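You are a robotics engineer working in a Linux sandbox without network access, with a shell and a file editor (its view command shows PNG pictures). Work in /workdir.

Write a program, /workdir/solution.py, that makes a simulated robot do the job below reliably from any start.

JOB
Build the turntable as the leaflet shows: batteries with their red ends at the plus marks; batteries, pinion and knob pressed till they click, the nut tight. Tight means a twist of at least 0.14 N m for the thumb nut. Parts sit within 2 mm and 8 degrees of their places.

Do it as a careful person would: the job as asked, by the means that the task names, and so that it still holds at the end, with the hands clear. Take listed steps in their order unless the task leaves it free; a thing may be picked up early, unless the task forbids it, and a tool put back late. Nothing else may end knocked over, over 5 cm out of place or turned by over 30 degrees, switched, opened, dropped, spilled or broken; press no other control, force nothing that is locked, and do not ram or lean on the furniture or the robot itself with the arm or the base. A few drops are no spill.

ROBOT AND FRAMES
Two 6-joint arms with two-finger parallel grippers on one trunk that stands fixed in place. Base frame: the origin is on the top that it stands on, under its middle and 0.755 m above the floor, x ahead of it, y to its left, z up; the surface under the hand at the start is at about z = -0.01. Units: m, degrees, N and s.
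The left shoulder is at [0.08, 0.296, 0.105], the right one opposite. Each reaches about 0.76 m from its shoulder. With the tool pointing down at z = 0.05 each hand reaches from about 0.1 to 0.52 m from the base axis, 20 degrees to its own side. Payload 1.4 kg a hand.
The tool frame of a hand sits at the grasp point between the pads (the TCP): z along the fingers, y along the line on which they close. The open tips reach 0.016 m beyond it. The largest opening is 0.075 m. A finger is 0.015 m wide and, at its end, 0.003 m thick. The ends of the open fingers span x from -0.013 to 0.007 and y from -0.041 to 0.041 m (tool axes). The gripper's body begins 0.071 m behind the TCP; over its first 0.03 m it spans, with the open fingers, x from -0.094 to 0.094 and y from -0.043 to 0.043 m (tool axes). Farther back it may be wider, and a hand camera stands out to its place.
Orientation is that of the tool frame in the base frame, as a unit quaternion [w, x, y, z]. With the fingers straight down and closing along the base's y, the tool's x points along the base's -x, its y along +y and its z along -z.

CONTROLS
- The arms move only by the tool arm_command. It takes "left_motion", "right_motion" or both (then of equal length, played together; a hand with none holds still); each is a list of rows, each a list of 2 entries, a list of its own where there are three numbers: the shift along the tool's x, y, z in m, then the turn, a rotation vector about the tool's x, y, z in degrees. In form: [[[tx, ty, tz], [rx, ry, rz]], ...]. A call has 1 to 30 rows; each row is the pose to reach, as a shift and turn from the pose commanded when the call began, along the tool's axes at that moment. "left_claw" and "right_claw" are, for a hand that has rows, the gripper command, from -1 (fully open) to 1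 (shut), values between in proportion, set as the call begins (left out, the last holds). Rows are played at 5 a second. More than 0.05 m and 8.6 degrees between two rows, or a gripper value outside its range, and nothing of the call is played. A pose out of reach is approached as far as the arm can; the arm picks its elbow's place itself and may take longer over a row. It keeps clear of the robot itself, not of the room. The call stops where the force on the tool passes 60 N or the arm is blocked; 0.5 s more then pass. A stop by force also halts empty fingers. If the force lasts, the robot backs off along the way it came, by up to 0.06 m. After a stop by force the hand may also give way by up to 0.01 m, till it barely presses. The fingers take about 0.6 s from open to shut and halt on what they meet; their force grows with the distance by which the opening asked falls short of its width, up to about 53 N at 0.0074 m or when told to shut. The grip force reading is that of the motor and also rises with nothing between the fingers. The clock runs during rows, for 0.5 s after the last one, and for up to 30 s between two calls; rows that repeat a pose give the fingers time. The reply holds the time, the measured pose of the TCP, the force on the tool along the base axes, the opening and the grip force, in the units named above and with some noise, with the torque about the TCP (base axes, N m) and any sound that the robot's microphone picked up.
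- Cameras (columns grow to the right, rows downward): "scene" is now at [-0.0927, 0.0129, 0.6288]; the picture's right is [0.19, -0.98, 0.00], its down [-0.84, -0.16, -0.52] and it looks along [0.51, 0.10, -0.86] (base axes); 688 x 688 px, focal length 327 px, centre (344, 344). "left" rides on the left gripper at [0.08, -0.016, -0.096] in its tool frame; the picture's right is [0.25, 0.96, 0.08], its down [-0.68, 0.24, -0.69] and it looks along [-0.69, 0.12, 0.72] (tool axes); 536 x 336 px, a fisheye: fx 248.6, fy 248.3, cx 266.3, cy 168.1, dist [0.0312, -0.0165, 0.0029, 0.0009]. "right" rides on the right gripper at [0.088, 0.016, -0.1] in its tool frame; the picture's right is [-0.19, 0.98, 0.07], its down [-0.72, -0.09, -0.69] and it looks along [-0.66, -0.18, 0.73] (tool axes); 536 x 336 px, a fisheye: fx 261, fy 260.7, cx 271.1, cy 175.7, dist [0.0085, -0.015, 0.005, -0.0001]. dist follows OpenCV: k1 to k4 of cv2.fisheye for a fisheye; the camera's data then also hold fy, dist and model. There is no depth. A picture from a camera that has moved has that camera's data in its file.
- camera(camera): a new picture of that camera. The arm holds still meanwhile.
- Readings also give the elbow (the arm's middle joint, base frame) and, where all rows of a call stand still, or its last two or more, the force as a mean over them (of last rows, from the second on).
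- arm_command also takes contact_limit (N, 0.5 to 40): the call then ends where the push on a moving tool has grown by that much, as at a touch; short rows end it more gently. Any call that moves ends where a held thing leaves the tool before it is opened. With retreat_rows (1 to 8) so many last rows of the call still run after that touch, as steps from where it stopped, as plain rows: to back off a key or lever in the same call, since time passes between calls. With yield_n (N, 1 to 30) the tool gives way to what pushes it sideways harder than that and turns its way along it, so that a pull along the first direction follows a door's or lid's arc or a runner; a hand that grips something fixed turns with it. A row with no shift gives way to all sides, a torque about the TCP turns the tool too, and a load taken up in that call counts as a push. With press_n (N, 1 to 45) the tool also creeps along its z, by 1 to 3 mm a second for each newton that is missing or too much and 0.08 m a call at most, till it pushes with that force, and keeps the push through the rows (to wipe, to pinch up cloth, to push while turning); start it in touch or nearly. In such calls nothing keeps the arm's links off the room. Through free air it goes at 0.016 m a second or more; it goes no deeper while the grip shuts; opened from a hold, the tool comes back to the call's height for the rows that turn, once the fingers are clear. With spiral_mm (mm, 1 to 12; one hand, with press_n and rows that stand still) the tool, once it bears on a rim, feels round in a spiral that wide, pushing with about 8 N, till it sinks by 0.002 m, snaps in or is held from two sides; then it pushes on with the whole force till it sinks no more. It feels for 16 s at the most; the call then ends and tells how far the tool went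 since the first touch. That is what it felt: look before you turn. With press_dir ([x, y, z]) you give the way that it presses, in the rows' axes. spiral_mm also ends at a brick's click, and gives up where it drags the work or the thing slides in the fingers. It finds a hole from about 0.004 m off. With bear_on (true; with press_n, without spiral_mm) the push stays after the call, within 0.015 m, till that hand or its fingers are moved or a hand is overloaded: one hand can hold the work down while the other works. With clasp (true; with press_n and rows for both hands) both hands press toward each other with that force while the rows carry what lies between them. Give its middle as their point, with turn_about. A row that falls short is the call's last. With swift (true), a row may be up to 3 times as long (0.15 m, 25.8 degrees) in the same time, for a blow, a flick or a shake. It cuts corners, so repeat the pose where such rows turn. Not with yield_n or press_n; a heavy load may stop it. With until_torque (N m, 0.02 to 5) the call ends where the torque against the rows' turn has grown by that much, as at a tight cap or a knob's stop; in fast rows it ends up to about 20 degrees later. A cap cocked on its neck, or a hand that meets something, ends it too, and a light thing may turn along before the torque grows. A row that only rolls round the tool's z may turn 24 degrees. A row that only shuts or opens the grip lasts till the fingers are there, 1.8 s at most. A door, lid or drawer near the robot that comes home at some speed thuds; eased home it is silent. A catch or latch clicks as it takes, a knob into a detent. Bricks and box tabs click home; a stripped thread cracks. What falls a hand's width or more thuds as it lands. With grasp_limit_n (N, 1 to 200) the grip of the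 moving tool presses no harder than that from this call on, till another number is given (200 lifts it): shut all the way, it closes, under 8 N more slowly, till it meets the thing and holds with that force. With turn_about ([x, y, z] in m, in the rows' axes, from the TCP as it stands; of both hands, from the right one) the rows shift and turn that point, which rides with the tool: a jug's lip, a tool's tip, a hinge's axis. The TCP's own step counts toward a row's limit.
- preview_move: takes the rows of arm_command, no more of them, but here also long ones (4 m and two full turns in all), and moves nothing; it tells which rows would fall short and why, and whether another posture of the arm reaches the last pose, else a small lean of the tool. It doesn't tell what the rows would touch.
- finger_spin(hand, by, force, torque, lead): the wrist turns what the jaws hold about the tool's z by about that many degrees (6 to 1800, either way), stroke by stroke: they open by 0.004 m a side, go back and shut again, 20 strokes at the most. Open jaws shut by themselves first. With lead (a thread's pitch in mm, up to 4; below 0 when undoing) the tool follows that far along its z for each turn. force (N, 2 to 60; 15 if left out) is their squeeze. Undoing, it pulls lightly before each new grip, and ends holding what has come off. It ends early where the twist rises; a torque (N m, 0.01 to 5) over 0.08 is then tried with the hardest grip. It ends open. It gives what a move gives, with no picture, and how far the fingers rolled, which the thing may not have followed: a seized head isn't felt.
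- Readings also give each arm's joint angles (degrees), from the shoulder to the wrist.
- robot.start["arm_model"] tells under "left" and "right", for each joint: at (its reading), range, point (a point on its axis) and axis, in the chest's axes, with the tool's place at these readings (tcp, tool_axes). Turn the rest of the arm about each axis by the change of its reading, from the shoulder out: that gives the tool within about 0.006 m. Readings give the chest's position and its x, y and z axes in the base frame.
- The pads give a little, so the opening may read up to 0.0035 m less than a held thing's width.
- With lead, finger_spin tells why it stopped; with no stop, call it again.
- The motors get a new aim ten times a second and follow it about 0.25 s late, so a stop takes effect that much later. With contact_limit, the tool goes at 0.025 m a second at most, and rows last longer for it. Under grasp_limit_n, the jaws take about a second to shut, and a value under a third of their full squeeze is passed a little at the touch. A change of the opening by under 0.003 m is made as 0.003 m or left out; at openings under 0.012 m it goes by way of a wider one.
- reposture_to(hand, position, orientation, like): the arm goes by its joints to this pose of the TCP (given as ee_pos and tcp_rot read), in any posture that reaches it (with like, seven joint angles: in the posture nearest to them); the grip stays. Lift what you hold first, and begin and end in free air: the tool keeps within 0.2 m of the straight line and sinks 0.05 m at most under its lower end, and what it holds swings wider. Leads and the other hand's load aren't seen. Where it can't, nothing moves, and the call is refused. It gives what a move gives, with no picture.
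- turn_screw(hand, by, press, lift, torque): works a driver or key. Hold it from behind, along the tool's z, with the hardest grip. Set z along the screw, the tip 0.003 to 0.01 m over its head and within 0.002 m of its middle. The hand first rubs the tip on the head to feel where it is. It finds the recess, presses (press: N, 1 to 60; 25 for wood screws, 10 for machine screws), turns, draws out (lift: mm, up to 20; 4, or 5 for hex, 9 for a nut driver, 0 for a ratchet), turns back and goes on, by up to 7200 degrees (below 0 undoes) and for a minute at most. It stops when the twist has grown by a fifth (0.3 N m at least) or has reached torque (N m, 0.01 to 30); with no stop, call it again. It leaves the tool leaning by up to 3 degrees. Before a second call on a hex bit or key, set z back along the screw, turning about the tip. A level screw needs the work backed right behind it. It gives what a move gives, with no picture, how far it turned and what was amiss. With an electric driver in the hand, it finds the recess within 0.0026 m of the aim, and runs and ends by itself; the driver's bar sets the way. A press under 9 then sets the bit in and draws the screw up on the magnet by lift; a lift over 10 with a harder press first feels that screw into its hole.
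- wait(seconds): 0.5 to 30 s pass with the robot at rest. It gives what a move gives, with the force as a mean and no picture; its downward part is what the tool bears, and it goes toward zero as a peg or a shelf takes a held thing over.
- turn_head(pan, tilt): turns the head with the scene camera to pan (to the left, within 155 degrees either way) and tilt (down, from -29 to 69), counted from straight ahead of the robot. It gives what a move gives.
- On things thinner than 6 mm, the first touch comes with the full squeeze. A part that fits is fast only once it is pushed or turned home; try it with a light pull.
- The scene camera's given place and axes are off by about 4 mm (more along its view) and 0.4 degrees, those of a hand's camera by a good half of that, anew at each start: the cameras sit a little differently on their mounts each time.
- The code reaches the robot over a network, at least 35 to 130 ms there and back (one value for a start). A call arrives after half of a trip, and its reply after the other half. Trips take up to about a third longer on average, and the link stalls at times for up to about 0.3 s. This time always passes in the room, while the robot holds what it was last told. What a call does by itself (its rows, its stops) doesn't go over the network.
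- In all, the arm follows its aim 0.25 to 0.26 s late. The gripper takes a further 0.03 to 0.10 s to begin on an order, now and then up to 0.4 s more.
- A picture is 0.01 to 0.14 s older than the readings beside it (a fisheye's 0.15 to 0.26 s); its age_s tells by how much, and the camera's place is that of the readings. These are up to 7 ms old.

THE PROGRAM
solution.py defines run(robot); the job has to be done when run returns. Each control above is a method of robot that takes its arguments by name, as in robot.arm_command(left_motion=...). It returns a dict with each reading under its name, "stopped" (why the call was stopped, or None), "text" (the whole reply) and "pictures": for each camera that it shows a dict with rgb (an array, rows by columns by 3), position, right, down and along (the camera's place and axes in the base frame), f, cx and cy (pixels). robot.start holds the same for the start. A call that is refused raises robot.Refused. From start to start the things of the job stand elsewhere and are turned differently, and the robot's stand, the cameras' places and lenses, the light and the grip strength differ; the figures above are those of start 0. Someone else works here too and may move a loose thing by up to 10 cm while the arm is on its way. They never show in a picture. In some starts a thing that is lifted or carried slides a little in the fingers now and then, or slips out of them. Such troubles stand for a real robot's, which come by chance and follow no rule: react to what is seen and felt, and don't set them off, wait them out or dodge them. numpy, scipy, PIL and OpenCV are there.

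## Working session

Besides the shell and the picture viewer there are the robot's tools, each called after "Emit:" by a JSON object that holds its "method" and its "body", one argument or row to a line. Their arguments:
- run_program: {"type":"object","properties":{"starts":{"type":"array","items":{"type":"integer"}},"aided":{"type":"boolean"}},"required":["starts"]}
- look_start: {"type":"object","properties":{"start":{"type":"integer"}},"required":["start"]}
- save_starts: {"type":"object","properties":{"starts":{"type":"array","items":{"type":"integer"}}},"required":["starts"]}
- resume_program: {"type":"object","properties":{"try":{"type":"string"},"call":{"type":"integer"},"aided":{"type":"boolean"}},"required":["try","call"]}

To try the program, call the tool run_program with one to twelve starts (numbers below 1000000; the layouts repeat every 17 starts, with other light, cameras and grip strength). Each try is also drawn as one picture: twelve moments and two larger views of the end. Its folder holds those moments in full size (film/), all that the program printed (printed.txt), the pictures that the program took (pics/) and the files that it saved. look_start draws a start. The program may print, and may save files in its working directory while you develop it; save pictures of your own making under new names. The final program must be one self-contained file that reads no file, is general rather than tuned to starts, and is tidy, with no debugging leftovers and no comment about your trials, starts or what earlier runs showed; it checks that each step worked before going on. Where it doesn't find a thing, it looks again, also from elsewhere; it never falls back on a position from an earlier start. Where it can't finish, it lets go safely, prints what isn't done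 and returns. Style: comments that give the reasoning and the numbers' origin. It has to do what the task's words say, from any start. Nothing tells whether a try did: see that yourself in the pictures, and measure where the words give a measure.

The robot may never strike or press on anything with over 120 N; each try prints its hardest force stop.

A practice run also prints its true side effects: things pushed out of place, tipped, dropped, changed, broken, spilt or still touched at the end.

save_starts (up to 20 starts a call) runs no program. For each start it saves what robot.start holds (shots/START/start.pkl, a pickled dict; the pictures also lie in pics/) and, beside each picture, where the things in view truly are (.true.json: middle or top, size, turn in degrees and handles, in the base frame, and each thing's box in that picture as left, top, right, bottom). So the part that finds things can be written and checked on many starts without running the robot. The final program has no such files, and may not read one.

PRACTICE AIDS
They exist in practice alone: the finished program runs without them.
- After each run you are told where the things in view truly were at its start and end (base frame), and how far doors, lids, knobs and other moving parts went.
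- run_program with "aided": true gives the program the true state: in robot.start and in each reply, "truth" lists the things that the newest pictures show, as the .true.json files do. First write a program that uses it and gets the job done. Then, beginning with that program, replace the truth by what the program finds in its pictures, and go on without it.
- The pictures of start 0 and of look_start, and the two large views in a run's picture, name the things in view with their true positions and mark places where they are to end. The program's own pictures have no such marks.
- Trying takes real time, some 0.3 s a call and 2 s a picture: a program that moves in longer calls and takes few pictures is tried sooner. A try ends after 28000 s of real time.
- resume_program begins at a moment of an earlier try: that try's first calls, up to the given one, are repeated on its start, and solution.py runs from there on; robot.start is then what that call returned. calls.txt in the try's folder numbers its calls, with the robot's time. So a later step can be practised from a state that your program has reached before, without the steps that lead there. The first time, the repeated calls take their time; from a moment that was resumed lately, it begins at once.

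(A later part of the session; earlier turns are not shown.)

```bash
cd /workdir && cat src/55_space.py src/60_arm.py
```

```text
# ----------------------------------------------------------------------------
# How much space an arm has, and free ways for it.
# ----------------------------------------------------------------------------

CRAMPED = 8  # from about this cost on, an arm is likely to touch something
ARM_RADIUS, ELBOW_RADIUS = 0.036, 0.06
MAST = np.vstack([np.linspace(0 * UP, 0.15 * UP, 6), np.linspace(0.15 * UP, (-0.12, 0, 0.6), 12)])
# The fifth joint's motor stands far out from the wrist, on the side away from the shoulder.
WRIST_MOTOR = Block([(x, 32 * y, 32 * z - 74) for x in (0, 104) for y, z, _ in circle(12)], BLACK)
# The gaps, as in Space.gaps, that a moving arm should keep: it trails and sags by up to a centimetre.
ROOMY = np.array([2, 0.02, 0.025, 0.018])


@functools.cache
def hand_shell(width):
    """The hand's blocks at this opening, each with the gap (m) that it should keep."""
    rail, *fingers = finger_solids(width)
    camera = Block([(x, y, z) for y in (-42, 42) for x, z in
                    ((97, -83), (113, -100), (85, -130), (-10, -130), (-10, -105))], BLACK)
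    wrist = Block([(30 * x - 44, 30 * y, z) for x, y, _ in circle(10) for z in (-200, -100)], BLACK)
    # The farther from the fingertips, the less exactly the hand is steered.
    return [*zip(fingers, np.array([0, 1, 3] * 2) * MM), (rail, 4 * MM), (camera, 4 * MM), (wrist, 12 * MM)]


def short(value, enough):
    """0 while the value is enough; 1 when it is down to nothing."""
    return np.maximum(0.0, 1 - value / np.asarray(enough)) ** 2


def cheapest(options, more_cost, limit=np.inf):
    """The total cost and the best of some (cost, option), where more_cost(option) is slow to reckon."""
    best = np.inf, None
    for cost, option in sorted(options, key=lambda entry: entry[0]):
        if cost >= min(best[0], limit):
            break
        cost += more_cost(option)
        if cost < min(best[0], limit):
            best = cost, option
    return best


def shortest_path(legs, more_cost, limit=np.inf):
    """The cost and the nodes of the best path from node 0 to node 1. legs(node) gives (cost, next
    node); more_cost(node, next node) is slow, and only reckoned for a leg that is about to be used."""
    order, done = itertools.count(), set()
    queue = [(0, next(order), True, [0])]
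    while queue and queue[0][0] < limit:
        cost, _, checked, path = heapq.heappop(queue)
        if path[-1] in done:
            continue
        if not checked:
            heapq.heappush(queue, (cost + more_cost(*path[-2:]), next(order), True, path))
        elif path[-1] == 1:
            return cost, path
        else:
            done.add(path[-1])
            for more, node in legs(path[-1]):
                heapq.heappush(queue, (cost + more, next(order), False, [*path, node]))
    return np.inf, []


class Space:
    """Rates poses of one hand, with things standing as they do now and the other arm at rest."""

    def __init__(self, arm, without=None):
        self.arm, self.links, self.room = arm, arm.links, arm.room
        points = self.room.points(without or arm.held)
        self.tall, self.tree = points[points[:, 2] > 0.06], KDTree(points)
        self.columns = np.ascontiguousarray(np.c_[points, np.ones(len(points))].T, np.float32)
        self.trunk = np.vstack([MAST, *arm.other.links.bones(arm.other.rest)])

    def hand_gap(self, tool, *widths):
        """The hand's least gap to things and the table at these openings, beyond what its blocks should keep."""
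        shell = [entry for width in widths for entry in hand_shell(round(width))]
        gaps = [apply(tool, block.corners)[:, 2].min() - self.room.level - keep for block, keep in shell if keep]
        # Only what lies within 0.04 m of the hand's bounding box is of interest.
        x, y, z = local = np.float32(inverse(tool)[:3]) @ self.columns
        local = local[:, (abs(x) < 0.15) & (abs(y) < 0.1) & (z < 0.055)].T
        return min(gaps + [block.least_distance(local, 0.04 + keep) - keep for block, keep in shell])

    def load_gap(self, kind, pose):
        """The least gap between a carried part and things, walls or the table."""
        skin = apply(pose, kind.skin[::1 + len(kind.skin) // 600])
        return min(self.tree.query(skin, distance_upper_bound=0.04)[0].min(), self.room.wall_gaps(skin).min(),
                   skin[:, 2].min() - self.room.level)

    def arm_gaps(self, tool, width):
        """The gaps to the robot's own trunk, and from the arm's high parts to the room."""
        _, elbow, wrist, _ = self.links.frames(self.links.joints(tool))
        blocks = [(WRIST_MOTOR, wrist), *((block, tool) for block, _ in hand_shell(round(width)))]
        outermost = np.vstack([elbow[:3, 3] + ELBOW_RADIUS * circle(16),
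                               *(apply(pose, block.corners) for block, pose in blocks)])
        # The other arm rests only about where it should, so it is given a wider berth.
        column, upper_arm, forearm, _ = self.links.bones(tool)
        trunk = [(np.r_[column, upper_arm], ARM_RADIUS), (self.trunk, ARM_RADIUS + 0.025)]
        return (min(length(forearm[:, None] - self.trunk).min() - ARM_RADIUS - ELBOW_RADIUS - 0.025,
                    *(block.distance(apply(inverse(pose), bones)).min() - radius
                      for block, pose in blocks for bones, radius in trunk)),
                min(WRIST_MOTOR.least_distance(apply(inverse(wrist), self.tall), 0.1),
                    self.room.wall_gaps(outermost).min()))

    def gaps(self, tool, width):
        """Degrees left to a joint limit, the two gaps of the arm and that of the hand."""
        return np.array([self.links.slack(tool), *self.arm_gaps(tool, width), self.hand_gap(tool, width)])

    def cost(self, tool, *widths, enough=0.005, ask=False):
        """0 for a roomy pose, and more the more the gaps fall short. The trunk's
        model is rough, so where it alone is in the way, the robot may be asked."""
        slack = self.links.slack(tool)
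        if slack < 0:
            return np.inf
        to_trunk, to_room = self.arm_gaps(tool, max(widths))
        cost = short(slack, 6) + 2 * CRAMPED * short(to_room, 0.01 + enough)
        if cost < 4 * CRAMPED:
            cost += short(self.hand_gap(tool, *widths), (enough, 0.012)) @ (4, 0.5)
        if ask and cost < CRAMPED / 2 and -0.022 < to_trunk < 0.004 and self.arm.reaches(tool):
            to_trunk = 0.004 + to_trunk / 10
        return cost + CRAMPED * short(to_trunk, 0.01 + enough)


def waypoints(links, ends):
    """Poses by which a hand may get round things: above and beside its two ends, and half way
    out from the shoulder, where there is room to turn the wrist."""
    poses = []
    for end in ends:
        inward = unit((links.base - end[:3, 3]) * [1, 1, 0])
        poses += [links.raised(shift(*inward * reach) @ end, rise)
                  for reach in (0, 0.06, -0.06) for rise in (25, 50, 80, 120)]
        for other, (reach, height) in itertools.product(ends, ((0.2, 0.15), (0.26, 0.15), (0.26, 0.09))):
            poses.append(links.upright(links.joints(end)[0], reach, height, links.joints(other)[5]))
    return poses


def free_way(arm, target, width, share):
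    """The rows of the shortest way to the target that keeps this share of the roomy gaps, if there is one."""
    space, links, ends = Space(arm), arm.links, [arm.pose, target]

    def gaps(pose):
        found = space.gaps(pose, width)
        if arm.held:
            found[3] = min(found[3], space.load_gap(arm.held.kind, pose @ arm.grip))
        return found / ROOMY

    at_ends = [gaps(end) for end in ends]
    if links.slack(target) < -1:
        return []

    def is_free(pose):
        # Near a cramped end it is enough that the gaps grow, to the full over 100 mm.
        needed = [there + share * length(difference(end, pose)) / 100 - 0.15 for end, there in zip(ends, at_ends)]
        return (gaps(pose) >= np.minimum(share, np.minimum(*needed))).all()

    nodes = ends + waypoints(links, ends)
    # The arm's big joints move the hand much farther than those of the wrist.
    joints = np.array([links.joints(node) for node in nodes]) * [1, 1, 1, 0.5, 0.5, 0.3]
    to_go = length(joints - joints[1])

    def detours(a):
        return zip(length(joints - joints[a]) + to_go - to_go[a] + 3, range(len(nodes)))

    def blocked(a, b):
        return 0 if all(map(is_free, links.sweep(nodes[a], nodes[b], pace=0.4)[::-1])) else np.inf

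    _, path = shortest_path(detours, blocked)
    # The repeated row keeps the arm from cutting the corner.
    return [row for a, b in zip(path, path[1:]) for row in (*links.sweep(nodes[a], nodes[b]), nodes[b])]


# ----------------------------------------------------------------------------
# One arm with its camera.
# ----------------------------------------------------------------------------

OPEN = 75  # mm


def read_pose(reply, side):
    pose = shift(*reply[side + "_ee_pos"])
    pose[:3, :3] = Rotation.from_quat(np.roll(reply[side + "_tcp_rot"], -1)).as_matrix()
    return pose


def camera_pose(data):
    pose = shift(*data["position"])
    pose[:3, :3] = Rotation.from_matrix(np.c_[data["right"], data["down"], data["along"]]).as_matrix()
    return pose


def as_rows(moves):
    return [[(move[:3] * MM).tolist(), move[3:].tolist()] for move in np.round(moves, 2)]


class Arm:
    def __init__(self, robot, side, room):
        self.robot, self.side, self.room = robot, side, room
        self.links = Linkage(side)
        self.rest = self.lookout(40 if side == "left" else 0)
        self.other = None
        self.gains = np.ones(3)
        # The part in the fingers, its pose in the tool frame as last seen, and as it was gripped.
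        self.held = self.grip = self.first_grip = None
        self.clicked = False
        self.note(robot.start)
        self.aim = self.reading  # the commanded pose, but for an unknown constant
        self.data = robot.start["pictures"].get(side) or robot.camera(camera=side)["pictures"][side]
        self.given_mount = self.mount = inverse(self.reading) @ camera_pose(self.data)

    def note(self, reply):
        self.reading = read_pose(reply, self.side)
        self.width = reply[self.side + "_gripper_width"] / MM
        self.force, self.moment = (np.array(reply[self.side + name]) for name in ("_wrist_force", "_moment"))
        if self.held:
            self.held.pose = self.pose @ self.grip
        return reply

    @property
    def pose(self):
        """Where the tool truly is, as well as that is known."""
        return self.links.true_pose(self.reading)

    def look(self):
        self.data = self.robot.camera(camera=self.side)["pictures"][self.side]
        self.reading = camera_pose(self.data) @ inverse(self.given_mount)
        return self.develop(self.data, self.width)

    def develop(self, data, width):
        """A picture from the camera's data, with the calibration as it is now."""
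        tool = self.links.true_pose(camera_pose(data) @ inverse(self.given_mount))
        return Picture(data, tool @ self.mount, self.gains, (finger_solids(width), tool))

    def send(self, moves, width=None, **options):
        """One arm_command, with rows given as steps for nudged()."""
        options[self.side + "_motion"] = as_rows(moves)
        if width is not None:
            options[self.side + "_claw"] = float(np.clip(1 - 2 * width / OPEN, -1, 1))
        expected = nudged(self.reading, moves[-1])
        try:
            reply = self.note(self.robot.arm_command(**options))
        except self.robot.Refused as refusal:
            raise Trouble(f"a move was refused: {refusal}") from None
        self.aim = self.reading if reply["stopped"] else nudged(self.aim, moves[-1])
        self.clicked |= "snap" in reply["text"] or "click" in reply["text"]
        if reply["stopped"] and "torque grew" not in reply["stopped"]:
            raise Trouble(reply["stopped"])
        if "out of reach" in reply["text"] and length(difference(expected, self.reading)) > 15:
            raise Trouble("a pose was out of reach")
        return reply

    def play(self, poses, width=None, **options):
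        """One move through these poses. Rows count from the last command, not from where the
        soft joints have come to rest, so rows taken from the reading also cancel the sag."""
        return self.send([difference(self.reading, self.links.reading(pose)) for pose in poses], width, **options)

    def reaches(self, pose):
        """Whether the robot can take this pose, and one 4 mm nearer to the arm's column, without meeting itself."""
        nearer = shift(*4 * MM * unit((self.links.base - pose[:3, 3]) * [1, 1, 0])) @ pose
        moves = [difference(self.reading, self.links.reading(each)) for each in (pose, nearer)]
        return "short" not in self.robot.preview_move(**{self.side + "_motion": as_rows(moves)})["text"]

    def follow(self, poses, **options):
        for first in range(0, len(poses), 30):
            self.play(poses[first:first + 30], **options)

    def slide(self, target, step=0.02, **options):
        """A straight move in rows of at most this length and 6 degrees."""
        start = self.pose
        move = difference(start, target)
        count = int(max(length(move[:3]) * MM / step, length(move[3:]) / 6)) + 1
        self.follow([nudged(start, move * k / count) for k in range(1, count + 1)] + [target], **options)

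    def lift(self, height):
        self.slide(self.links.raised(self.pose, height))

    def settle(self, target, within, tries=3):
        """Repeats a move till friction leaves the tool this near (mm) to its target."""
        for _ in range(tries):
            if length(difference(self.pose, target) * [1, 1, 0.6, 0.5, 0.5, 0.3]) > within:
                self.slide(target)

    def set_fingers(self, width, rows=2, **options):
        self.send(np.zeros((rows, 6)), width, **options)

    def holds(self, kind):
        """Whether the opening is that of such a part; the pads give by up to 3.5 mm."""
        return -4.5 < self.width - kind.width < 2

    # The force reading is mostly friction. How far the command has run ahead of the
    # tool tells a touch much better: one millimetre is about one newton.

    @property
    def lead(self):
        """The command as seen from the tool."""
        return inverse(self.reading) @ self.aim

    def lag(self, free_lead):
        """How far (mm) the tool has been held up since it had this lead."""
        return ((self.reading @ free_lead)[2, 3] - self.aim[2, 3]) / MM

    def command(self, aim):
        """Moves the command itself, 10 mm a row at most."""
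        move = difference(self.aim, aim)
        return self.send([*np.linspace(0, move, 2 + int(length(move) / 8))[1:], move])

    def sink(self, depth, most_lag, sideways=lambda: np.zeros(2)):
        """Goes down by this depth (mm) or till the tool is held up, and returns the lag.
        Each step also goes sideways() mm."""
        free_lead, lowest = self.lead, self.pose[2, 3] - depth * MM
        while self.lag(free_lead) < most_lag and self.pose[2, 3] > lowest:
            self.play([shift(*sideways() * MM, -2.5 * MM) @ self.pose] * 2)
            if self.lag(free_lead) < 0.6:
                free_lead = self.lead
        return self.lag(free_lead)

    def press(self, point, least, most):
        """Pushes a point of the tool frame down with the least force, and ever harder till it has clicked."""
        start, tool = self.aim, self.reading
        for force in np.arange(5, most + 1, 5):
            self.command(self.links.pushing(start, tool, point, -force * UP))
            # The robot halts at 60 N.
            if (self.clicked and force >= least) or length(self.force) > 52:
                break
        # What has clicked sits about 2 mm deeper, and mustn't be pulled out again.
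        self.command(shift(z=-2 * MM * self.clicked) @ start)

    def lookout(self, swivel, yaw=0):
        """A high pose near the arm's own foot, where it meets nothing even in an unknown room."""
        return self.links.upright(swivel, 0.2, 0.15, yaw)

    def park(self):
        if length(difference(self.pose, self.rest)) > 25:
            self.fly(self.rest)

    def travel(self, target, width=None):
        self.other.park()
        self.fly(target, width)

    def fly(self, target, width=None):
        """A move through the air that keeps clear of things."""
        for share in (1, 0.5, 0.2):
            way = free_way(self, target, max(self.width, width or 0), share)
            log('way', share, len(way or []))
            if way:
                return self.follow(way, width=width)
        raise Trouble("there is no free way for the hand")
```

```bash
cd /workdir && cat src/65_search.py src/70_calibrate.py src/75_survey.py
```

```text
# ----------------------------------------------------------------------------
# Finding things: colours, seen from above, suggest places; fitted outlines decide.
# ----------------------------------------------------------------------------

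SURE = 0.6
CELL = 2.5 * MM
TABLE = np.mgrid[-0.1:0.7:CELL, -0.65:0.85:CELL, 0:1].transpose(1, 2, 3, 0)[:, :, 0]


def from_above(pictures, images, heights):
    """The mean of some images, one for each picture, over the table's cells.

    Near views count most, and nan stands for pixels that tell nothing.
    """
    points = TABLE + np.multiply.outer(heights, UP)
    total, weights = np.zeros(TABLE.shape[:2]), np.full(TABLE.shape[:2], 0.02)
    for picture, image in zip(pictures, images):
        # Farther off than twice the camera's height, the view is too flat to be of use.
        cell, reach = (picture.eye - TABLE[0, 0])[:2] / CELL, 2 * abs(picture.eye[2]) / CELL
        near = tuple(slice(max(0, int(middle - reach)), int(middle + reach) + 1) for middle in cell)
        values = picture.sample(picture.pixels(points[near]), np.float32(np.where(picture.clear > 0.5, image, np.nan)))
        weight = ~np.isnan(values) * (0.2 / length(points[near] - picture.eye)) ** 4
        total[near] += weight * np.nan_to_num(values)
        weights[near] += weight
    return np.float32(total / weights)


def around(reach):
    """x and y (mm) of a square of cells round the origin."""
    count = int(reach / CELL)
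    return np.mgrid[-count:count + 1, -count:count + 1] * CELL / MM


def find_board(room, pictures):
    """Places the board where its near edge and its notch best divide blue from wood."""
    blueness = [np.tanh(4 * (picture.smooth @ [-1, 0, 1]) / (picture.smooth @ [1, 0, 1] + 0.1) + 0.4)
                for picture in pictures]
    seen = from_above(pictures, blueness, room.level)
    x, y = around(0.62)
    shape = np.float32(board_covers(x, y))
    border = (shape - cv2.GaussianBlur(shape, (0, 0), 15 * MM / CELL)) * (x < 120) * (abs(y) < 540)

    def match(yaw):
        turned = cv2.warpAffine(border, cv2.getRotationMatrix2D((len(x) // 2,) * 2, yaw, 1), x.shape)
        _, score, _, cell = cv2.minMaxLoc(cv2.filter2D(seen, -1, turned, borderType=cv2.BORDER_CONSTANT))
        return score, yaw, cell[::-1]

    _, yaw, _ = max(map(match, np.arange(-30.0, 31, 3)))
    _, yaw, cell = max(map(match, np.arange(yaw - 2, yaw + 2.1, 0.25)))
    room.board.pose = placed(turn(z=yaw), TABLE[cell] + room.level * UP)


def balance_colours(arm, pictures):
    """Sets a camera's gains so that the board comes out in its own blue."""
    room = arm.room
    points = TABLE[board_covers(*room.on_board(TABLE)) & room.is_open(TABLE)][::7] + room.level * UP
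    colours = np.vstack([picture.colours_at(points)[picture.sees(points)] for picture in pictures])
    blueness = colours[:, 2] - colours[:, 0]
    arm.gains = arm.gains * BOARD_BLUE / np.median(colours[blueness > np.percentile(blueness, 30)], axis=0)


def patches(room, seen, radius, count):
    """The places where a round patch of this radius stands out most in a view from above."""
    distance = np.hypot(*around(radius + 0.015)) * MM
    inside, outside = distance < radius, (distance > radius) & (distance < radius + 0.015)
    score = cv2.filter2D(seen * room.is_open(TABLE), -1, inside / inside.sum() - outside / outside.sum())
    places = []
    for _ in range(count):
        place = TABLE[np.unravel_index(score.argmax(), score.shape)]
        places.append(place + room.ground(place) * UP)
        score[length(TABLE - place) < radius + 0.012] = -1
    return places


def blotted(cells, shape):
    """A mask of this shape that covers a cloud of cells and the small gaps between them."""
    cells, mask = cells.round().astype(int), np.zeros(shape, np.uint8)
    mask[tuple(cells[((cells >= 0) & (cells < shape)).all(1)].T)] = 1
    return cv2.morphologyEx(mask, cv2.MORPH_CLOSE, None)


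def sight(room, part, picture, doubt, slide=0):
    """Fits a part near its last pose, after sliding its outline by up to so many px."""
    solids, others = part.kind.solids, [picture.hand, *room.beside(part)]
    start, reaches = part.pose, (6, 4, 2.5)
    if slide:
        start = slid(picture, solids, part.pose, others, slide)
    if slide > 20:
        reaches = (10, *reaches)
    return Fit(picture, solids, part.pose, doubt, others, reaches, start)


def find_big(room, kind, pictures):
    """The housing or the platter, in pictures whose poses may still be some degrees off."""
    grey = kind.solids[0].shades.mean()
    images = [likeness(picture.smooth, grey, hue_spread=0.12, shade_spread=1.5) for picture in pictures]
    places = patches(room, from_above(pictures, images, room.level + FLOOR * MM), kind.radius, 3)
    # The fit takes in a turn of 8 degrees; turns nearly square to the board are tried first.
    for skew, place in itertools.product((0, 15, -15, 30, -30, 45), places):
        rim = place + 0.1 * circle(24)
        views = sorted(pictures, key=lambda view: -view.sees(rim).mean() / length(view.eye - place))[:3]
        guesses = [Part(kind, placed(room.board.pose @ turn(z=skew + spin), place)) for spin in (0, 90, 180, 270)]
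        fits = [sight(room, guess, view, spread(30, 30, 6, 10), slide=40) for guess in guesses for view in views]
        best = max(fits, key=lambda fit: fit.support * (fit.count > 80))
        log('big', kind.name, skew, np.array([fit.support for fit in fits]))
        if best.support > 0.7 and best.count > 80:
            return Part(kind, placed(turn(z=heading(best.pose[:3, 0])), np.r_[best.pose[:2, 3], place[2]]))
    return None


def resemblance(room, part, pose, picture):
    """How well the picture's colours agree with those of the part at this pose, from 0 to 1."""
    kind = part.kind
    core = apply(pose, kind.middle + 0.7 * (kind.skin[::1 + len(kind.skin) // 80] - kind.middle))
    rays = unit(core - picture.eye)
    depth, colours = cast_rays([(kind.solids, pose)], picture.eye, rays)
    shown = picture.sees(core) & (depth < cast_rays(room.beside(part), picture.eye, rays)[0])
    # Bright metal may mirror anything from the dark hand to the lamp.
    shade_spread = 2.0 if kind in (MOTOR, PINION, NUT) else 1.0
    return likeness(picture.colours_at(core)[shown], colours[shown], 0.5, shade_spread).sum() / max(shown.sum(), 1)


def mark_of(room, part, fit, picture):
    """How much a fit looks like the part, by its edges and its colours, from 0 to 1."""
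    return fit.support * np.sqrt(resemblance(room, part, fit.pose, picture))


def postures(room, kind, body, place):
    """The ways in which a part may rest with this body of it over a place."""
    turns = [turn(z=spin) for spin in ((0, 30, 60) if kind.square else (0,))]
    if kind.rolls:
        turns += [turn(z=yaw) @ turn(y=90) for yaw in range(0, 360, 24)]
    grounds = room.ground(place + kind.reach * circle(12))
    rests = list(itertools.product(turns, set(grounds)))
    if len(rests) > len(turns):
        # It may also lean on the board's edge.
        downhill = unit((grounds.mean() - grounds) @ circle(12))
        rests += [(swing(UP, UP + downhill * np.ptp(grounds) / kind.reach) @ pose, grounds.min()) for pose in turns]
    poses = []
    for pose, ground in rests:
        x, y, _ = place - apply(pose, UP * (body.bottom + body.top) / 2)
        poses.append(placed(pose, (x, y, ground - apply(pose, kind.skin)[:, 2].min())))
    return poses


def lay_to_rest(room, part):
    """Takes a tilt and a height out of a part's pose that are more likely the fit's error than true."""
    axis, flat = part.pose[:3, 2], room.is_flat_under(part)
    nearest = UP * np.sign(axis[2]) if abs(axis[2]) > 0.7 else unit(axis * [1, 1, 0])
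    if np.radians(angle_between(axis, nearest)) * part.kind.reach < (5 if flat else 2.5) * MM:
        part.pose = about(part.middle, swing(axis, nearest)) @ part.pose
    sunk = room.ground(part.middle) - apply(part.pose, part.kind.skin)[:, 2].min()
    part.pose = shift(z=flat * max(0, sunk - 1 * MM)) @ part.pose


def near_views(pictures, place):
    """Up to three pictures that show a place from about as near as any does."""
    views = sorted((view for view in pictures if view.sees(place + 0.015 * circle(8)).all()),
                   key=lambda view: length(view.eye - place))
    return [view for view in views[:3] if length(view.eye - place) < 1.5 * length(views[0].eye - place)]


def rate(room, part, views):
    """Fits a guess to some pictures, and gives it a mark from 0 to 1."""
    if not views:
        return 0
    # The guess may be off by much of the part's length, but hardly in height.
    part.pose = sight(room, part, views[0], part.spread(20, 1.5, 6, 10), slide=18).pose
    doubt, marks, counts = part.spread(5, 2, 8, 10), [0], [1]
    for view in views:
        fit = sight(room, part, view, doubt, slide=6)
        marks.append(mark_of(room, part, fit, view))
        counts.append(fit.count)
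        if max(marks) < 0.25:
            break
        if view is views[0] or fit.support > 0.5:
            part.pose, doubt = fit.pose, fit.doubt + part.spread(1.5, 0.7, 0.3, 0.3)
    return np.average(marks, weights=counts)


def plausibility(room, part):
    """Under 1 for a guess that cuts into something known, or that lies although such parts mostly stand."""
    kind, points = part.kind, apply(inverse(part.pose), room.points())
    inside = (length(points[:, :2]) < kind.radius - 3 * MM) & (abs(points[:, 2] - kind.height / 2) < kind.height / 2)
    lying = {BATTERY: 1, POST: 0.95, KNOB: 0.95}.get(kind, 0.8)
    return (0.75 if inside.sum() > 5 else 1) * (lying if part.pose[2, 2] < 0.7 else 1)


def search(room, kind, pictures):
    """The mark and the best guess for a part of this kind that isn't known yet."""
    known, best = room.points(without=room.board), (0, None)
    hidden = [cv2.resize(blotted(view.pixels(known)[:, ::-1] / 4 - 0.4, view.size[::-1] // 4), view.size)
              for view in pictures]

    def suggest(body, cue):
        images = (np.where(mask, np.nan, cue(view, body)) for view, mask in zip(pictures, hidden))
        # At this height there is the body, whether it stands or lies.
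        seen = from_above(pictures, images, room.ground(TABLE) + min(body.top, 2 * kind.radius) - 2 * MM)
        seen *= 1 - blotted((known - TABLE[0, 0])[:, :2] / CELL, seen.shape)
        return [(body, place) for place in patches(room, seen, body.radius, 8)]

    def colour(view, body):
        return likeness(view.smooth, body.shades[1], 0.5, 0.9) * view.standing_out

    def shape(view, body):
        return view.roundness(0.8 * view.focal[0] * body.radius / (view.eye[2] - room.level))

    def seeds():
        by_colour = [*itertools.chain(*zip(*(suggest(body, colour) for body in kind.solids[:2])))]
        yield from by_colour[:4]
        # Bright metal takes on the colours of what is round it.
        yield from suggest(kind.solids[0], shape)
        yield from by_colour[4:]

    for body, place in seeds():
        views = near_views(pictures, place)
        for pose in postures(room, kind, body, place):
            part = Part(kind, pose)
            mark = rate(room, part, views)
            if mark > best[0]:
                best = max(best, (mark * plausibility(room, part), part), key=lambda entry: entry[0])
        log('search', kind.name, place * 1e3, best[0])
        if best[0] > SURE:
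            break
    return best


# ----------------------------------------------------------------------------
# Calibration: the fingers show how a camera sits on its hand, and a big part,
# seen from many sides, how the hand's true pose differs from its readings.
# ----------------------------------------------------------------------------

def calibrate_mount(arm):
    picture = arm.look()
    solids, tool = picture.hand
    # The camera's given place is good to 2.3 mm. Its turn can't be told from a shift here.
    fit = Fit(picture, solids, tool, spread(2.3, 2.3, 0.1, 0.1), start=slid(picture, solids, tool, (), 15))
    log('mount', arm.side, difference(tool, fit.pose), fit.support)
    arm.mount = inverse(fit.pose) @ picture.pose


def viewpoint(arm, point, height, yaw, pitch=0.0, roll=0.0, sight=27.0):
    """The tool pose, this high above a point, from which the camera sees it clear of the fingers.

    yaw counts from the direction in which the arm reaches out; pitch leans the fingers
    away from the camera; sight is the angle between the line of sight and the fingers.
    """
    tool = turn(z=heading(point - arm.links.base) + yaw) @ turn(y=-pitch) @ turn(x=roll) @ DOWN
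    eye = apply(tool, arm.mount[:3, 3] * [1, 0, 1])
    ray = apply(tool @ turn(y=-sight), UP)
    return placed(tool, point - eye + ray * (height + eye[2]) / ray[2])


def solve_links(arms, sightings):
    """Fits the arms' errors, and the poses of the parts that they saw lying level.

    A sighting holds the arm, its reading, the part, its pose in the tool frame and a weight matrix.
    """
    parts = list(dict.fromkeys(part for _, _, part, _, _ in sightings))
    split = 2 * len(Linkage.USUAL)

    def unpack(values):
        errors, moves = values[:split].reshape(2, -1), values[split:].reshape(-1, 4)
        return (dict(zip(arms, errors)),
                {part: nudged(part.pose, np.r_[move[:3], 0, 0, move[3]]) for part, move in zip(parts, moves)})

    def misfit(values):
        errors, poses = unpack(values)
        return np.concatenate([*(weight @ difference(poses[part], arm.links.true_pose(reading, errors[arm]) @ seen)
                                 for arm, reading, part, seen, weight in sightings),
                               *(arm.links.oddity(errors[arm]) for arm in arms), values[split:] / 40])

    start = np.concatenate([*(arm.links.errors for arm in arms), np.zeros(4 * len(parts))])
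    result = least_squares(misfit, start, loss="soft_l1", f_scale=2, max_nfev=6)
    errors, poses = unpack(result.x)
    log('links', result.x, result.fun[:6 * len(sightings)].reshape(-1, 6).std(0))
    for arm in arms:
        arm.links.errors = errors[arm]
    for part in parts:
        part.pose = poses[part]


def varied_views(arm, point, count):
    """Roomy tool poses that look at a point, with joint angles as different as can be."""
    space = Space(arm)
    views = [viewpoint(arm, point, *view) for view in itertools.product(
        (0.09, 0.13), range(-100, 101, 25), (-15, 0, 20, 35), (-20, 0, 20), (22, 34))]
    views = [view for view in views if space.cost(view, OPEN, enough=0.035) < 1]
    # The arm's big joints count double, as they move the hand farther.
    joints = np.array([arm.links.joints(view) for view in views]).reshape(-1, 6) * [2, 2, 2, 1, 1, 0.5]
    chosen = [length(joints - joints.mean(0)).argmin()] if views else []
    while len(chosen) < min(count, len(views)):
        chosen.append(length(joints[:, None] - joints[chosen]).min(1).argmax())
    return [views[i] for i in chosen[:1] + sorted(chosen[1:], key=lambda i: joints[i, 5])]


def calibrate_links(room, arms, platter):
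    """Each arm looks at the big part that is nearer to it; the housing also ties the two together."""
    near, far = sorted(arms, key=lambda arm: length(arm.links.base - room.housing.middle))
    sightings = []
    for arm, part, count in ((near, room.housing, 10), (far, platter, 8), (far, room.housing, 4)):
        for view in varied_views(arm, apply(part.pose, 0.02 * UP), count):
            with contextlib.suppress(Trouble):
                arm.travel(view)
            fit = sight(room, part, arm.look(), spread(30, 30, 6, 10), slide=40)
            if fit.support > 0.6 and fit.count > 60:
                # Backlash adds about 1 mm and 0.2 degrees to the doubt of the fit itself.
                weight = np.linalg.inv(np.linalg.cholesky(fit.doubt + spread(1, 1, 0.2, 0.2)))
                sightings.append((arm, arm.reading, part, inverse(arm.pose) @ fit.pose, weight))
                solve_links(arms, sightings)


# ----------------------------------------------------------------------------
# Getting to know the table.
# ----------------------------------------------------------------------------

def look_round(arms, offset):
    """Pictures from the lookouts, as (arm, data). The right arm only turns its hand toward its wall."""
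    lookouts = {"left": [(swivel, 0) for swivel in (-70, -50, -25, 0, 25, 50, 75, 100)],
                "right": [(70, 0), (50, 0), (25, 0), (10, -90), (10, -45), (0, 0)]}
    shots = []
    for arm in arms:
        for swivel, yaw in lookouts[arm.side]:
            view = arm.lookout(swivel, yaw + offset)
            arm.follow(arm.links.sweep(arm.pose, view) + [view])
            arm.look()
            shots.append((arm, arm.data))
    return shots


def developed(shots, only=None):
    return [arm.develop(data, OPEN) for arm, data in shots if only in (arm, None)]


def get_bearings(room, arms):
    """Finds the board, the housing and the platter, and calibrates the arms on them. Returns the pictures."""
    for arm in arms:
        arm.follow(arm.links.sweep(arm.pose, arm.lookout(arm.links.joints(arm.pose)[0])), width=OPEN)
        calibrate_mount(arm)
    shots = []
    for offset in (0, 20, -20):
        shots += look_round(arms, offset)
        find_board(room, developed(shots))
        for arm in arms:
            balance_colours(arm, developed(shots, arm))
        room.housing = find_big(room, HOUSING, developed(shots))
        platter = find_big(room, PLATTER, developed(shots))
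        if room.housing and platter:
            break
    else:
        raise Trouble("the housing or the platter isn't to be seen")
    room.parts += [room.housing, platter]
    calibrate_links(room, arms, platter)
    room.board.pose[2, 3] = room.housing.pose[2, 3]
    find_board(room, developed(shots))
    return developed(shots)


def photograph(arms, point, height, side=UP):
    """A list with a picture of a point, taken from about this side; empty if no arm gets there."""
    for arm in sorted(arms, key=lambda arm: length(arm.links.base - point)):
        options, space = [], Space(arm)
        for yaw, pitch, roll, angle in itertools.product(range(-120, 121, 20), (-20, 0, 20, 35), (-25, 0, 25), (22, 32)):
            view = viewpoint(arm, point, height, yaw, pitch, roll, angle)
            off_side = angle_between((view @ arm.mount)[:3, 3] - point, side)
            options.append((length(np.array([off_side / 25, pitch / 25, roll / 25, yaw / 150])) ** 2, view))
        _, view = cheapest(options, lambda view: 2 * space.cost(view, OPEN, enough=0.025), 2 * CRAMPED)
        if view is not None:
            with contextlib.suppress(Trouble):
                arm.travel(view, OPEN)
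                return [arm.look()]
    log('no view', point)
    return []


def survey(room, arms, stagger=0.0):
    """Pictures all over the open table, in a winding order. Each covers about 0.15 m each way."""
    spots = np.array([(x, y + stagger, 0) for row, y in enumerate(np.linspace(-0.5, 0.5, 8))
                      for x in np.linspace(-0.27, 0.1, 4)[::(-1) ** row] - stagger / 2])
    spots = [spot for spot in apply(room.board.pose, spots)
             if room.is_open(spot) and all(length((spot - arm.links.base)[:2]) > 0.09 for arm in arms)]
    return [picture for spot in spots for picture in photograph(arms, spot, 0.125)]


def close_ups(arms, point, sides):
    return [picture for side in sides for picture in photograph(arms, point, 0.075, side)]


def hollowness(kind, pose, pictures):
    """How much darker than its rim the middle of a part's underside is, in the picture that faces it best."""
    picture = min(pictures, key=lambda view: unit(view.eye - pose[:3, 3]) @ pose[:3, 2])
    middle, rim = (np.median(picture.colours_at(apply(pose, radius * circle(12))))
                   for radius in (1.5 * MM, 0.65 * kind.radius))
    return 1 - middle / rim


def tell_ends(room, arms, part):
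    """The knob has the same outline either way round; when it lies, only its hole tells its ends apart."""
    axis = part.pose[:3, 2]
    pictures = close_ups(arms, part.middle, (UP + 1.2 * axis, UP - 1.2 * axis))
    marks = []
    for picture, spin in zip(pictures, (180, 0)):
        pose = sight(room, part, picture, part.spread(4, 2, 4, 6), slide=10).pose
        marks.append((hollowness(part.kind, pose @ about(part.kind.middle, turn(x=spin)), [picture]), spin))
    log('ends', marks)
    part.pose = part.pose @ about(part.kind.middle, turn(x=max(marks, default=(0, 0))[1]))


def find(room, arms, kind, pictures):
    """Adds one more part of a kind to the room. A doubtful guess gets close pictures, and after
    every two of those the table is photographed anew. The list of pictures grows."""
    # The more pictures have failed to show anything better, the less of a mark a guess needs.
    for attempt, needed in enumerate((SURE, 0.5, 0.47, 0.47, 0.43, 0.4, 0.4, 0.37, 0.37)):
        mark, part = search(room, kind, pictures)
        log('FIND', kind.name, attempt, round(mark, 2), part and part.middle * 1e3, part and part.pose[:3, 2])
        if mark > needed:
            lay_to_rest(room, part)
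            if kind is KNOB and part.pose[2, 2] < 0.7:
                tell_ends(room, arms, part)
            room.parts.append(part)
            return
        if part and attempt % 3 < 2:
            pictures += close_ups(arms, part.middle, UP + apply(turn(z=70 * attempt), [(0, 0.8, 0), (0, -0.8, 0)]))
        else:
            pictures += survey(room, arms, 0.07 * np.cos(attempt))
    raise Trouble(f"a {kind.name} isn't to be seen")


def find_again(room, arms, part):
    """Looks for a part that has been moved or has fallen, beginning round its last place."""
    room.parts.remove(part)
    middle = np.r_[part.middle[:2], room.level]
    pictures = [picture for spot in (middle, *(middle + 0.08 * circle(8)[::2]))
                for picture in photograph(arms, spot, 0.125)]
    if part is room.housing or part.kind is PLATTER:
        found = find_big(room, part.kind, pictures) or find_big(room, part.kind, survey(room, arms))
        if not found:
            raise Trouble(f"the {part.kind.name} isn't to be seen")
        room.parts.append(part)
        room.place(part, found.pose)
    else:
        find(room, arms, part.kind, pictures)


def find_plus_sides(room, pictures):
    """For each bay, the side in y that is redder: there are the plus mark and a red end plate."""
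    sides = []
    for x in BAYS:
        redness = 0
        patch = np.array(list(itertools.product(range(x - 5, x + 6, 2), range(26, 46, 2), [FLOOR]))) * MM
        ends = [apply(room.housing.pose, patch * [1, side, 1]) for side in (1, -1)]
        for picture in pictures:
            if picture.sees(np.vstack(ends)).all():
                change = (picture.colours_at(ends[0]) - picture.colours_at(ends[1])).mean(0)
                redness += change @ [2, -1, -1] / length(picture.eye - ends[0][0]) ** 4
        log('redness', redness)
        sides.append(1 if redness > 0 else -1)
    return sides
```

```bash
cd /workdir && cat src/80_plan.py src/85_handle.py
```

```text
# ----------------------------------------------------------------------------
# Planning how a part gets to its seat: in one go, or by way of free spots on the
# table, where it is stood up, turned round or left for the other arm.
# ----------------------------------------------------------------------------

PINCH = 11 * MM  # along the tool's z, the middle of the patch with which the fingertips hold
TIPS = np.array([(x, y, 16) for x in (-5, 7) for y in (-1, 1)])  # mm, but y is only a side
SPINS = np.array([turn(z=spin) for spin in range(0, 360, 6)])
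HEADROOM = 10  # mm by which a hand must be able to rise straight from the table
SPARE, SPARE_AT_SEAT = 14, 5  # mm by which the fingers open wider than a part


def grips(kind, fine):
    """(lean, height): the hand leans about the line on which the fingers close, and they hold the
    part this high (mm) on its axis. Near the table a hand leans by little more than 45 degrees,
    so leans near 45 serve to stand a part up. The fine ones are for parts in cramped places."""
    upright, halfway = (0, 12, 24, 36), (43, 47, 52)
    lying = np.arange(60, 136, 7.5 if fine else 15) if kind.rolls else ()
    found = [(lean, kind.top / 2) for lean in lying]
    if kind is BATTERY:
        found += [(lean, kind.top / 2) for lean in halfway]
        found += itertools.product((*halfway, *lying) if fine else (), (8, kind.top - 8))
    else:
        for lean in upright + halfway:
            corner = 5 * np.cos(np.radians(lean)) + 7 * np.sin(np.radians(lean))
            found.append((lean, min(kind.top - 2, kind.top - kind.depth + corner)))
    return sorted({(side * lean, height) for lean, height in found for side in (-1, 1)})


def opening_for(kind, pose, tool):
    """The opening that lets the fingers, 22 mm broad near their tips, pass a part that may lie askew."""
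    skew = np.arcsin(min(0.8, abs(pose[:3, 2] @ tool[:3, 1])))
    return kind.width / np.cos(skew) + 22 * np.tan(skew) + SPARE


def spins_of(kind, pose):
    """Turns about a part's axis that make no odds to the fingers. All but the red gear are round where they are held."""
    return SPINS[::len(SPINS) // 4] if kind is RED_GEAR else turn(z=heading(pose[2, :3])) @ SPINS


def rated(room, kind, tools):
    """(cost, tool pose) for those of some poses in which a hand can hold such a part near the ground."""
    # Where the fingertips would meet the ground, they have to hold the part higher up.
    tips = (TIPS * [1, kind.width / 2 + 2.5, 1] * MM) @ tools[:, :3, :3].swapaxes(1, 2) + tools[:, None, :3, 3]
    rises = (room.ground(tips) + 0.5 * MM - tips[..., 2]).max(1, initial=0)
    tools[:, 2, 3] += rises
    tilts = np.degrees(np.arccos(-tools[:, 2, 2].clip(-1, 1)))
    costs = (tilts / 20) ** 2 + (rises / MM / 1.5) ** 2 + (tools[:, 2, 1] / 0.3) ** 2
    usable = (tilts < 57) & (rises < 4 * MM)
    return list(zip(costs[usable], tools[usable]))


def grasps(room, kind, pose, grip, skews):
    """(cost, tool pose) for the ways to hold a part at this pose with this grip."""
    lean, height = grip
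    pinched = pose @ shift(z=height * MM)
    tools = pinched @ spins_of(kind, pose) @ (DOWN @ turn(y=lean) @ shift(z=-PINCH))
    return [(cost + (skew / 15) ** 2, tool) for skew in skews
            for cost, tool in rated(room, kind, about(pinched[:3, 3], turn(z=skew)) @ tools)]


def best_grasp(space, kind, options, opening, leeway, headroom):
    """The cost and the pose of the best of these grasps that has room, and from which the hand can
    rise straight by the headroom (mm). opening is a function of the pose."""
    def cost(tool):
        if space.links.slack(shift(z=headroom * MM) @ tool) < 0:
            return np.inf
        cramp = space.cost(tool, kind.width - 2, opening(tool), ask=leeway > 1)
        return cramp + (space.links.joints(tool)[5] / 150) ** 2 if cramp < leeway * CRAMPED else np.inf

    return cheapest(options, cost)


def free_spots(room, arms, part):
    """Roomy places for a part: some that both arms reach well, and some near where it is."""
    kind, spots = part.kind, TABLE[::8, ::8].reshape(-1, 3)
    spots = spots[(spots[:, 0] > 0.13) & room.is_open(spots) & (room.wall_gaps(spots) > 0.13)]
    spots = spots + np.outer(room.ground(spots), UP)
    gaps = KDTree(room.points(without=part)[:, :2]).query(spots[:, :2])[0] - kind.reach
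    uneven = (room.ground(spots[:, None] + (kind.reach + 0.012) * circle(16)) != spots[:, 2:]).mean(1)
    # The platter is too big to keep off the board's edge, but also to tilt much on it.
    flaws = 8 * short(gaps, 0.06) + np.where(gaps < 0.012, np.inf, uneven * (4 if kind is PLATTER else 1000))
    reaches = np.array([length((spots - arm.links.base)[:, :2]) for arm in arms])
    chosen = []
    for costs in (flaws + (reaches.max(0) / 0.3) ** 4,
                  flaws + ((reaches.min(0) - 0.28) / 0.08) ** 2 + 4 * length(spots - part.middle)):
        for _ in range(4):
            if costs.min() < 30:
                chosen.append(spots[costs.argmin()])
                costs[length(spots - chosen[-1]) < 0.05] = np.inf
    return chosen


def stopovers(room, arms, part):
    """Poses in which a part may be put down on its way."""
    kind, turns = part.kind, []
    if kind is not BATTERY:
        turns += [turn(z=spin) for spin in ((0, 45) if kind is RED_GEAR else (0,))]
    if kind is BATTERY or part.pose[2, 2] < 0.7:
        turns += [turn(z=yaw) @ turn(y=90) for yaw in range(0, 360, 45)]
    poses = []
    for pose, spot in itertools.product(turns, free_spots(room, arms, part)):
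        lowest = apply(pose, kind.skin)[:, 2].min()
        poses.append(placed(pose, spot - np.r_[apply(pose, kind.middle)[:2], lowest]))
    return poses


class Leg:
    """One carry: the arm takes the part with this tool pose, and lets go of it at the stop or in its seat."""

    def __init__(self, part, arm, tool, stop):
        self.part, self.arm, self.tool, self.stop = part, arm, tool, stop


def plan(room, arms, part, seat, leeway, limit):
    """The cost and the first leg of the best way for a part into its seat. The first arm builds."""
    kind, fine = part.kind, leeway > 1
    places = [part.pose, room.housing.pose @ seat.pose, *stopovers(room, arms, part)]
    spaces = {arm: Space(arm, without=part) for arm in arms}
    holds = set(itertools.product(range(len(arms)), grips(kind, fine)))
    # Closing fingers turn a long part that lies askew between them.
    skews = (0, 20, -20, 40, -40) if fine and kind.height > 3 * kind.radius and abs(part.pose[2, 2]) < 0.7 else (0,)

    @functools.cache
    def options(place, grip):
        found = sorted(grasps(room, kind, places[place], grip, (0,) if place else skews), key=lambda entry: entry[0])
        # Awkward grasps are only worth a thought where there is no choice of the place.
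        return [entry for entry in found if entry[0] < found[0][0] + (2 if place > 1 else 12 * leeway)]

    def least(place, grip):
        return min((cost for cost, _ in options(place, grip)), default=np.inf)

    @functools.cache
    def best(place, hold):
        def opening(tool):
            return kind.width + SPARE_AT_SEAT if place == 1 else opening_for(kind, places[place], tool)

        return best_grasp(spaces[arms[hold[0]]], kind, options(place, hold[1]), opening, leeway,
                          seat.headroom + 6 if place == 1 else HEADROOM)

    # The nodes are places, by their numbers, and holds; each step joins one with the other.
    def steps_from(node):
        for other in range(1, len(places)) if node in holds else holds:
            (arm, grip), place = (node, other) if node in holds else (other, node)
            if place != 1 and length(places[place][:3, 3] - arms[arm].links.base) < (0.5 if place else 0.68):
                yield 2 + 0.3 * arm + least(place, grip), other
            elif place == 1 and arm == 0 and (kind is not BATTERY or grip[1] == kind.top / 2):
                # A leaning hand matters most at the seat, where it has to be exact.
                yield 6 * least(place, grip), other

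    def more_cost(a, b):
        hold, place = (a, b) if a in holds else (b, a)
        return best(place, hold)[0] - least(place, hold[1])

    cost, path = shortest_path(steps_from, more_cost, limit)
    log('plan', kind.name, part.middle * 1e3, round(cost, 1), [(n[0], *np.round(n[1]).tolist()) if n in holds else (places[n][:3, 3] * 1e3).round().tolist() for n in path])
    return cost, path and Leg(part, arms[path[1][0]], best(*path[:2])[1], None if path[2] == 1 else places[path[2]])


def next_leg(room, arms, seat):
    """The first leg for the part that is easiest to bring to a seat."""
    for leeway in (1, 1.3, 3):
        best = np.inf, None
        for part in sorted(room.loose(seat.kind), key=lambda part: length(part.middle - room.housing.middle)):
            best = min(best, plan(room, arms, part, seat, leeway, best[0] - 1), key=lambda entry: entry[0])
        if best[1]:
            return best[1]
    raise Trouble(f"no hand gets at the {seat.kind.name}")


# ----------------------------------------------------------------------------
# Picking parts up and putting them down.
# ----------------------------------------------------------------------------

def see_loose(room, part, picture, slide, doubt=None):
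    """Corrects a part's pose by a picture, and returns the doubt that is left."""
    if doubt is None:
        doubt = part.spread(6, 2, 1, 5) if room.is_flat_under(part) else part.spread(8, 6, 4, 5)
    fit = sight(room, part, picture, doubt, slide)
    mark = mark_of(room, part, fit, picture)
    log('loose', part.kind.name, (fit.pose[:3, 3] - part.pose[:3, 3]) * 1e3, difference(part.pose, fit.pose)[3:], round(fit.support, 2), fit.count, 'mark', round(mark, 2)); show('loose', room, part, fit.pose, picture)
    if mark < 0.27:
        raise Missing(part)
    part.pose = fit.pose
    # From one place of the arm to the next, its errors change a little.
    return fit.doubt + part.spread(0.5, 0.5, 0.2, 1)


def see_load(arm, picture):
    """Corrects the held part's pose in the fingers. Along the line of sight one picture tells
    little, so the part is taken to be about as it was gripped, unless it has plainly slid."""
    def fit_round(grip, deviations, slide):
        arm.held.pose = arm.pose @ grip
        return sight(arm.room, arm.held, picture, wobble(deviations, shift(z=-PINCH) @ grip), slide)

    fit = fit_round(arm.first_grip, [1.5, 0.7, 1, 0.5, 1, 0.5], 0)
    if fit.support < 0.75:
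        moved = max((fit_round(arm.grip, [3, 0.7, 4, 0.5, 8, 0.5], slide) for slide in (0, 18)),
                    key=lambda each: each.support)
        log('slid?', round(moved.support, 2), moved.count, difference(fit.pose, moved.pose))
        if moved.support > fit.support + 0.2:
            fit, arm.first_grip = moved, inverse(arm.pose) @ moved.pose
    arm.held.pose, arm.grip = fit.pose, inverse(arm.pose) @ fit.pose
    log('load', arm.held.kind.name, arm.grip[:3, 3] * 1e3, arm.grip[:3, 2], difference(arm.first_grip, arm.grip), round(fit.support, 2), fit.count); show('load', arm.room, arm.held, fit.pose, picture)


def gripped(pose):
    """How a part at this pose in the tool frame comes to lie between the pads as they close."""
    axis = pose[:3, 2]
    pose = about(PINCH * UP, swing(axis, axis * [1, 0, 1])) @ pose
    pose = pose @ turn(z=heading(pose[1, :3]) - 90)
    return shift(y=-pose[1, 3]) @ pose


def pick_up(arm, part, tool):
    room, kind = arm.room, part.kind
    hold, opening = inverse(part.pose) @ tool, opening_for(kind, part.pose, tool)

    def above(height, aside=0.0):
        return arm.links.raised(part.pose @ hold @ shift(y=aside), height)

    # A view from the side and one from straight above cross at the part, and so give its height.
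    space = Space(arm)
    _, side_view = cheapest([(height / 60 + 0.05 / abs(y), above(height, y))
                             for height in (60, 80) for y in (-0.05, 0.05, -0.03, 0.03)],
                            lambda view: space.cost(view, opening, enough=0.02), CRAMPED)
    arm.travel(above(60) if side_view is None else side_view, opening)
    doubt = see_loose(room, part, arm.look(), 20)
    arm.travel(above(40))
    doubt = see_loose(room, part, arm.look(), 6, doubt)
    arm.settle(above(10 + kind.depth / 2), 1)
    # A last correction sideways would let the hand sag, so the way ends going down.
    for height in (4, 0):
        arm.slide(above(height))
    part.pose = sight(room, part, arm.look(), doubt).pose
    log('at grasp', difference(above(0), arm.pose)); truth_of(room, part)
    arm.set_fingers(0, rows=5)
    if not arm.holds(kind):
        arm.set_fingers(opening)
        raise Missing(part)
    arm.held = part
    arm.grip = arm.first_grip = gripped(inverse(arm.pose) @ part.pose)
    arm.lift(50)
    see_load(arm, arm.look())


def best_release(arm, poses, spare, headroom, preference=lambda tool: 0):
    """Of some poses for the held part, the one that leaves the hand the most room."""
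    kind = arm.held.kind
    options = [(cost + preference(tool), tool) for cost, tool in rated(arm.room, kind, poses @ inverse(arm.grip))]
    cost, tool = best_grasp(Space(arm), kind, options, lambda _: kind.width + spare, 3, headroom)
    if tool is None:
        raise Trouble(f"the hand has no room to let go of the {kind.name}")
    log('release', round(cost, 1), arm.links.joints(tool))
    return tool @ arm.grip


def let_go(arm, spare):
    part, arm.held = arm.held, None
    arm.set_fingers(part.kind.width + spare, rows=3)
    arm.lift(45)


def put_down(arm, stops):
    """Sets the held part on the table, at one of these poses."""
    part = arm.held
    pose = best_release(arm, np.vstack([stop @ spins_of(part.kind, stop) for stop in stops]), SPARE, 0)
    arm.travel(arm.links.raised(pose @ inverse(arm.grip), 50))
    see_load(arm, arm.look())
    for height in (25, 10):
        arm.slide(arm.links.raised(pose @ inverse(arm.grip), height))
    # A hand that still presses would jump down as it opens.
    arm.lift(arm.sink(25, 2))
    log('down', (part.pose[:3, 3] - pose[:3, 3]) * 1e3)
    part.pose = placed(pose, np.r_[part.pose[:2, 3], pose[2, 3]])
    let_go(arm, SPARE)
    see_loose(arm.room, part, arm.look(), 12)
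    truth_of(arm.room, part)
```

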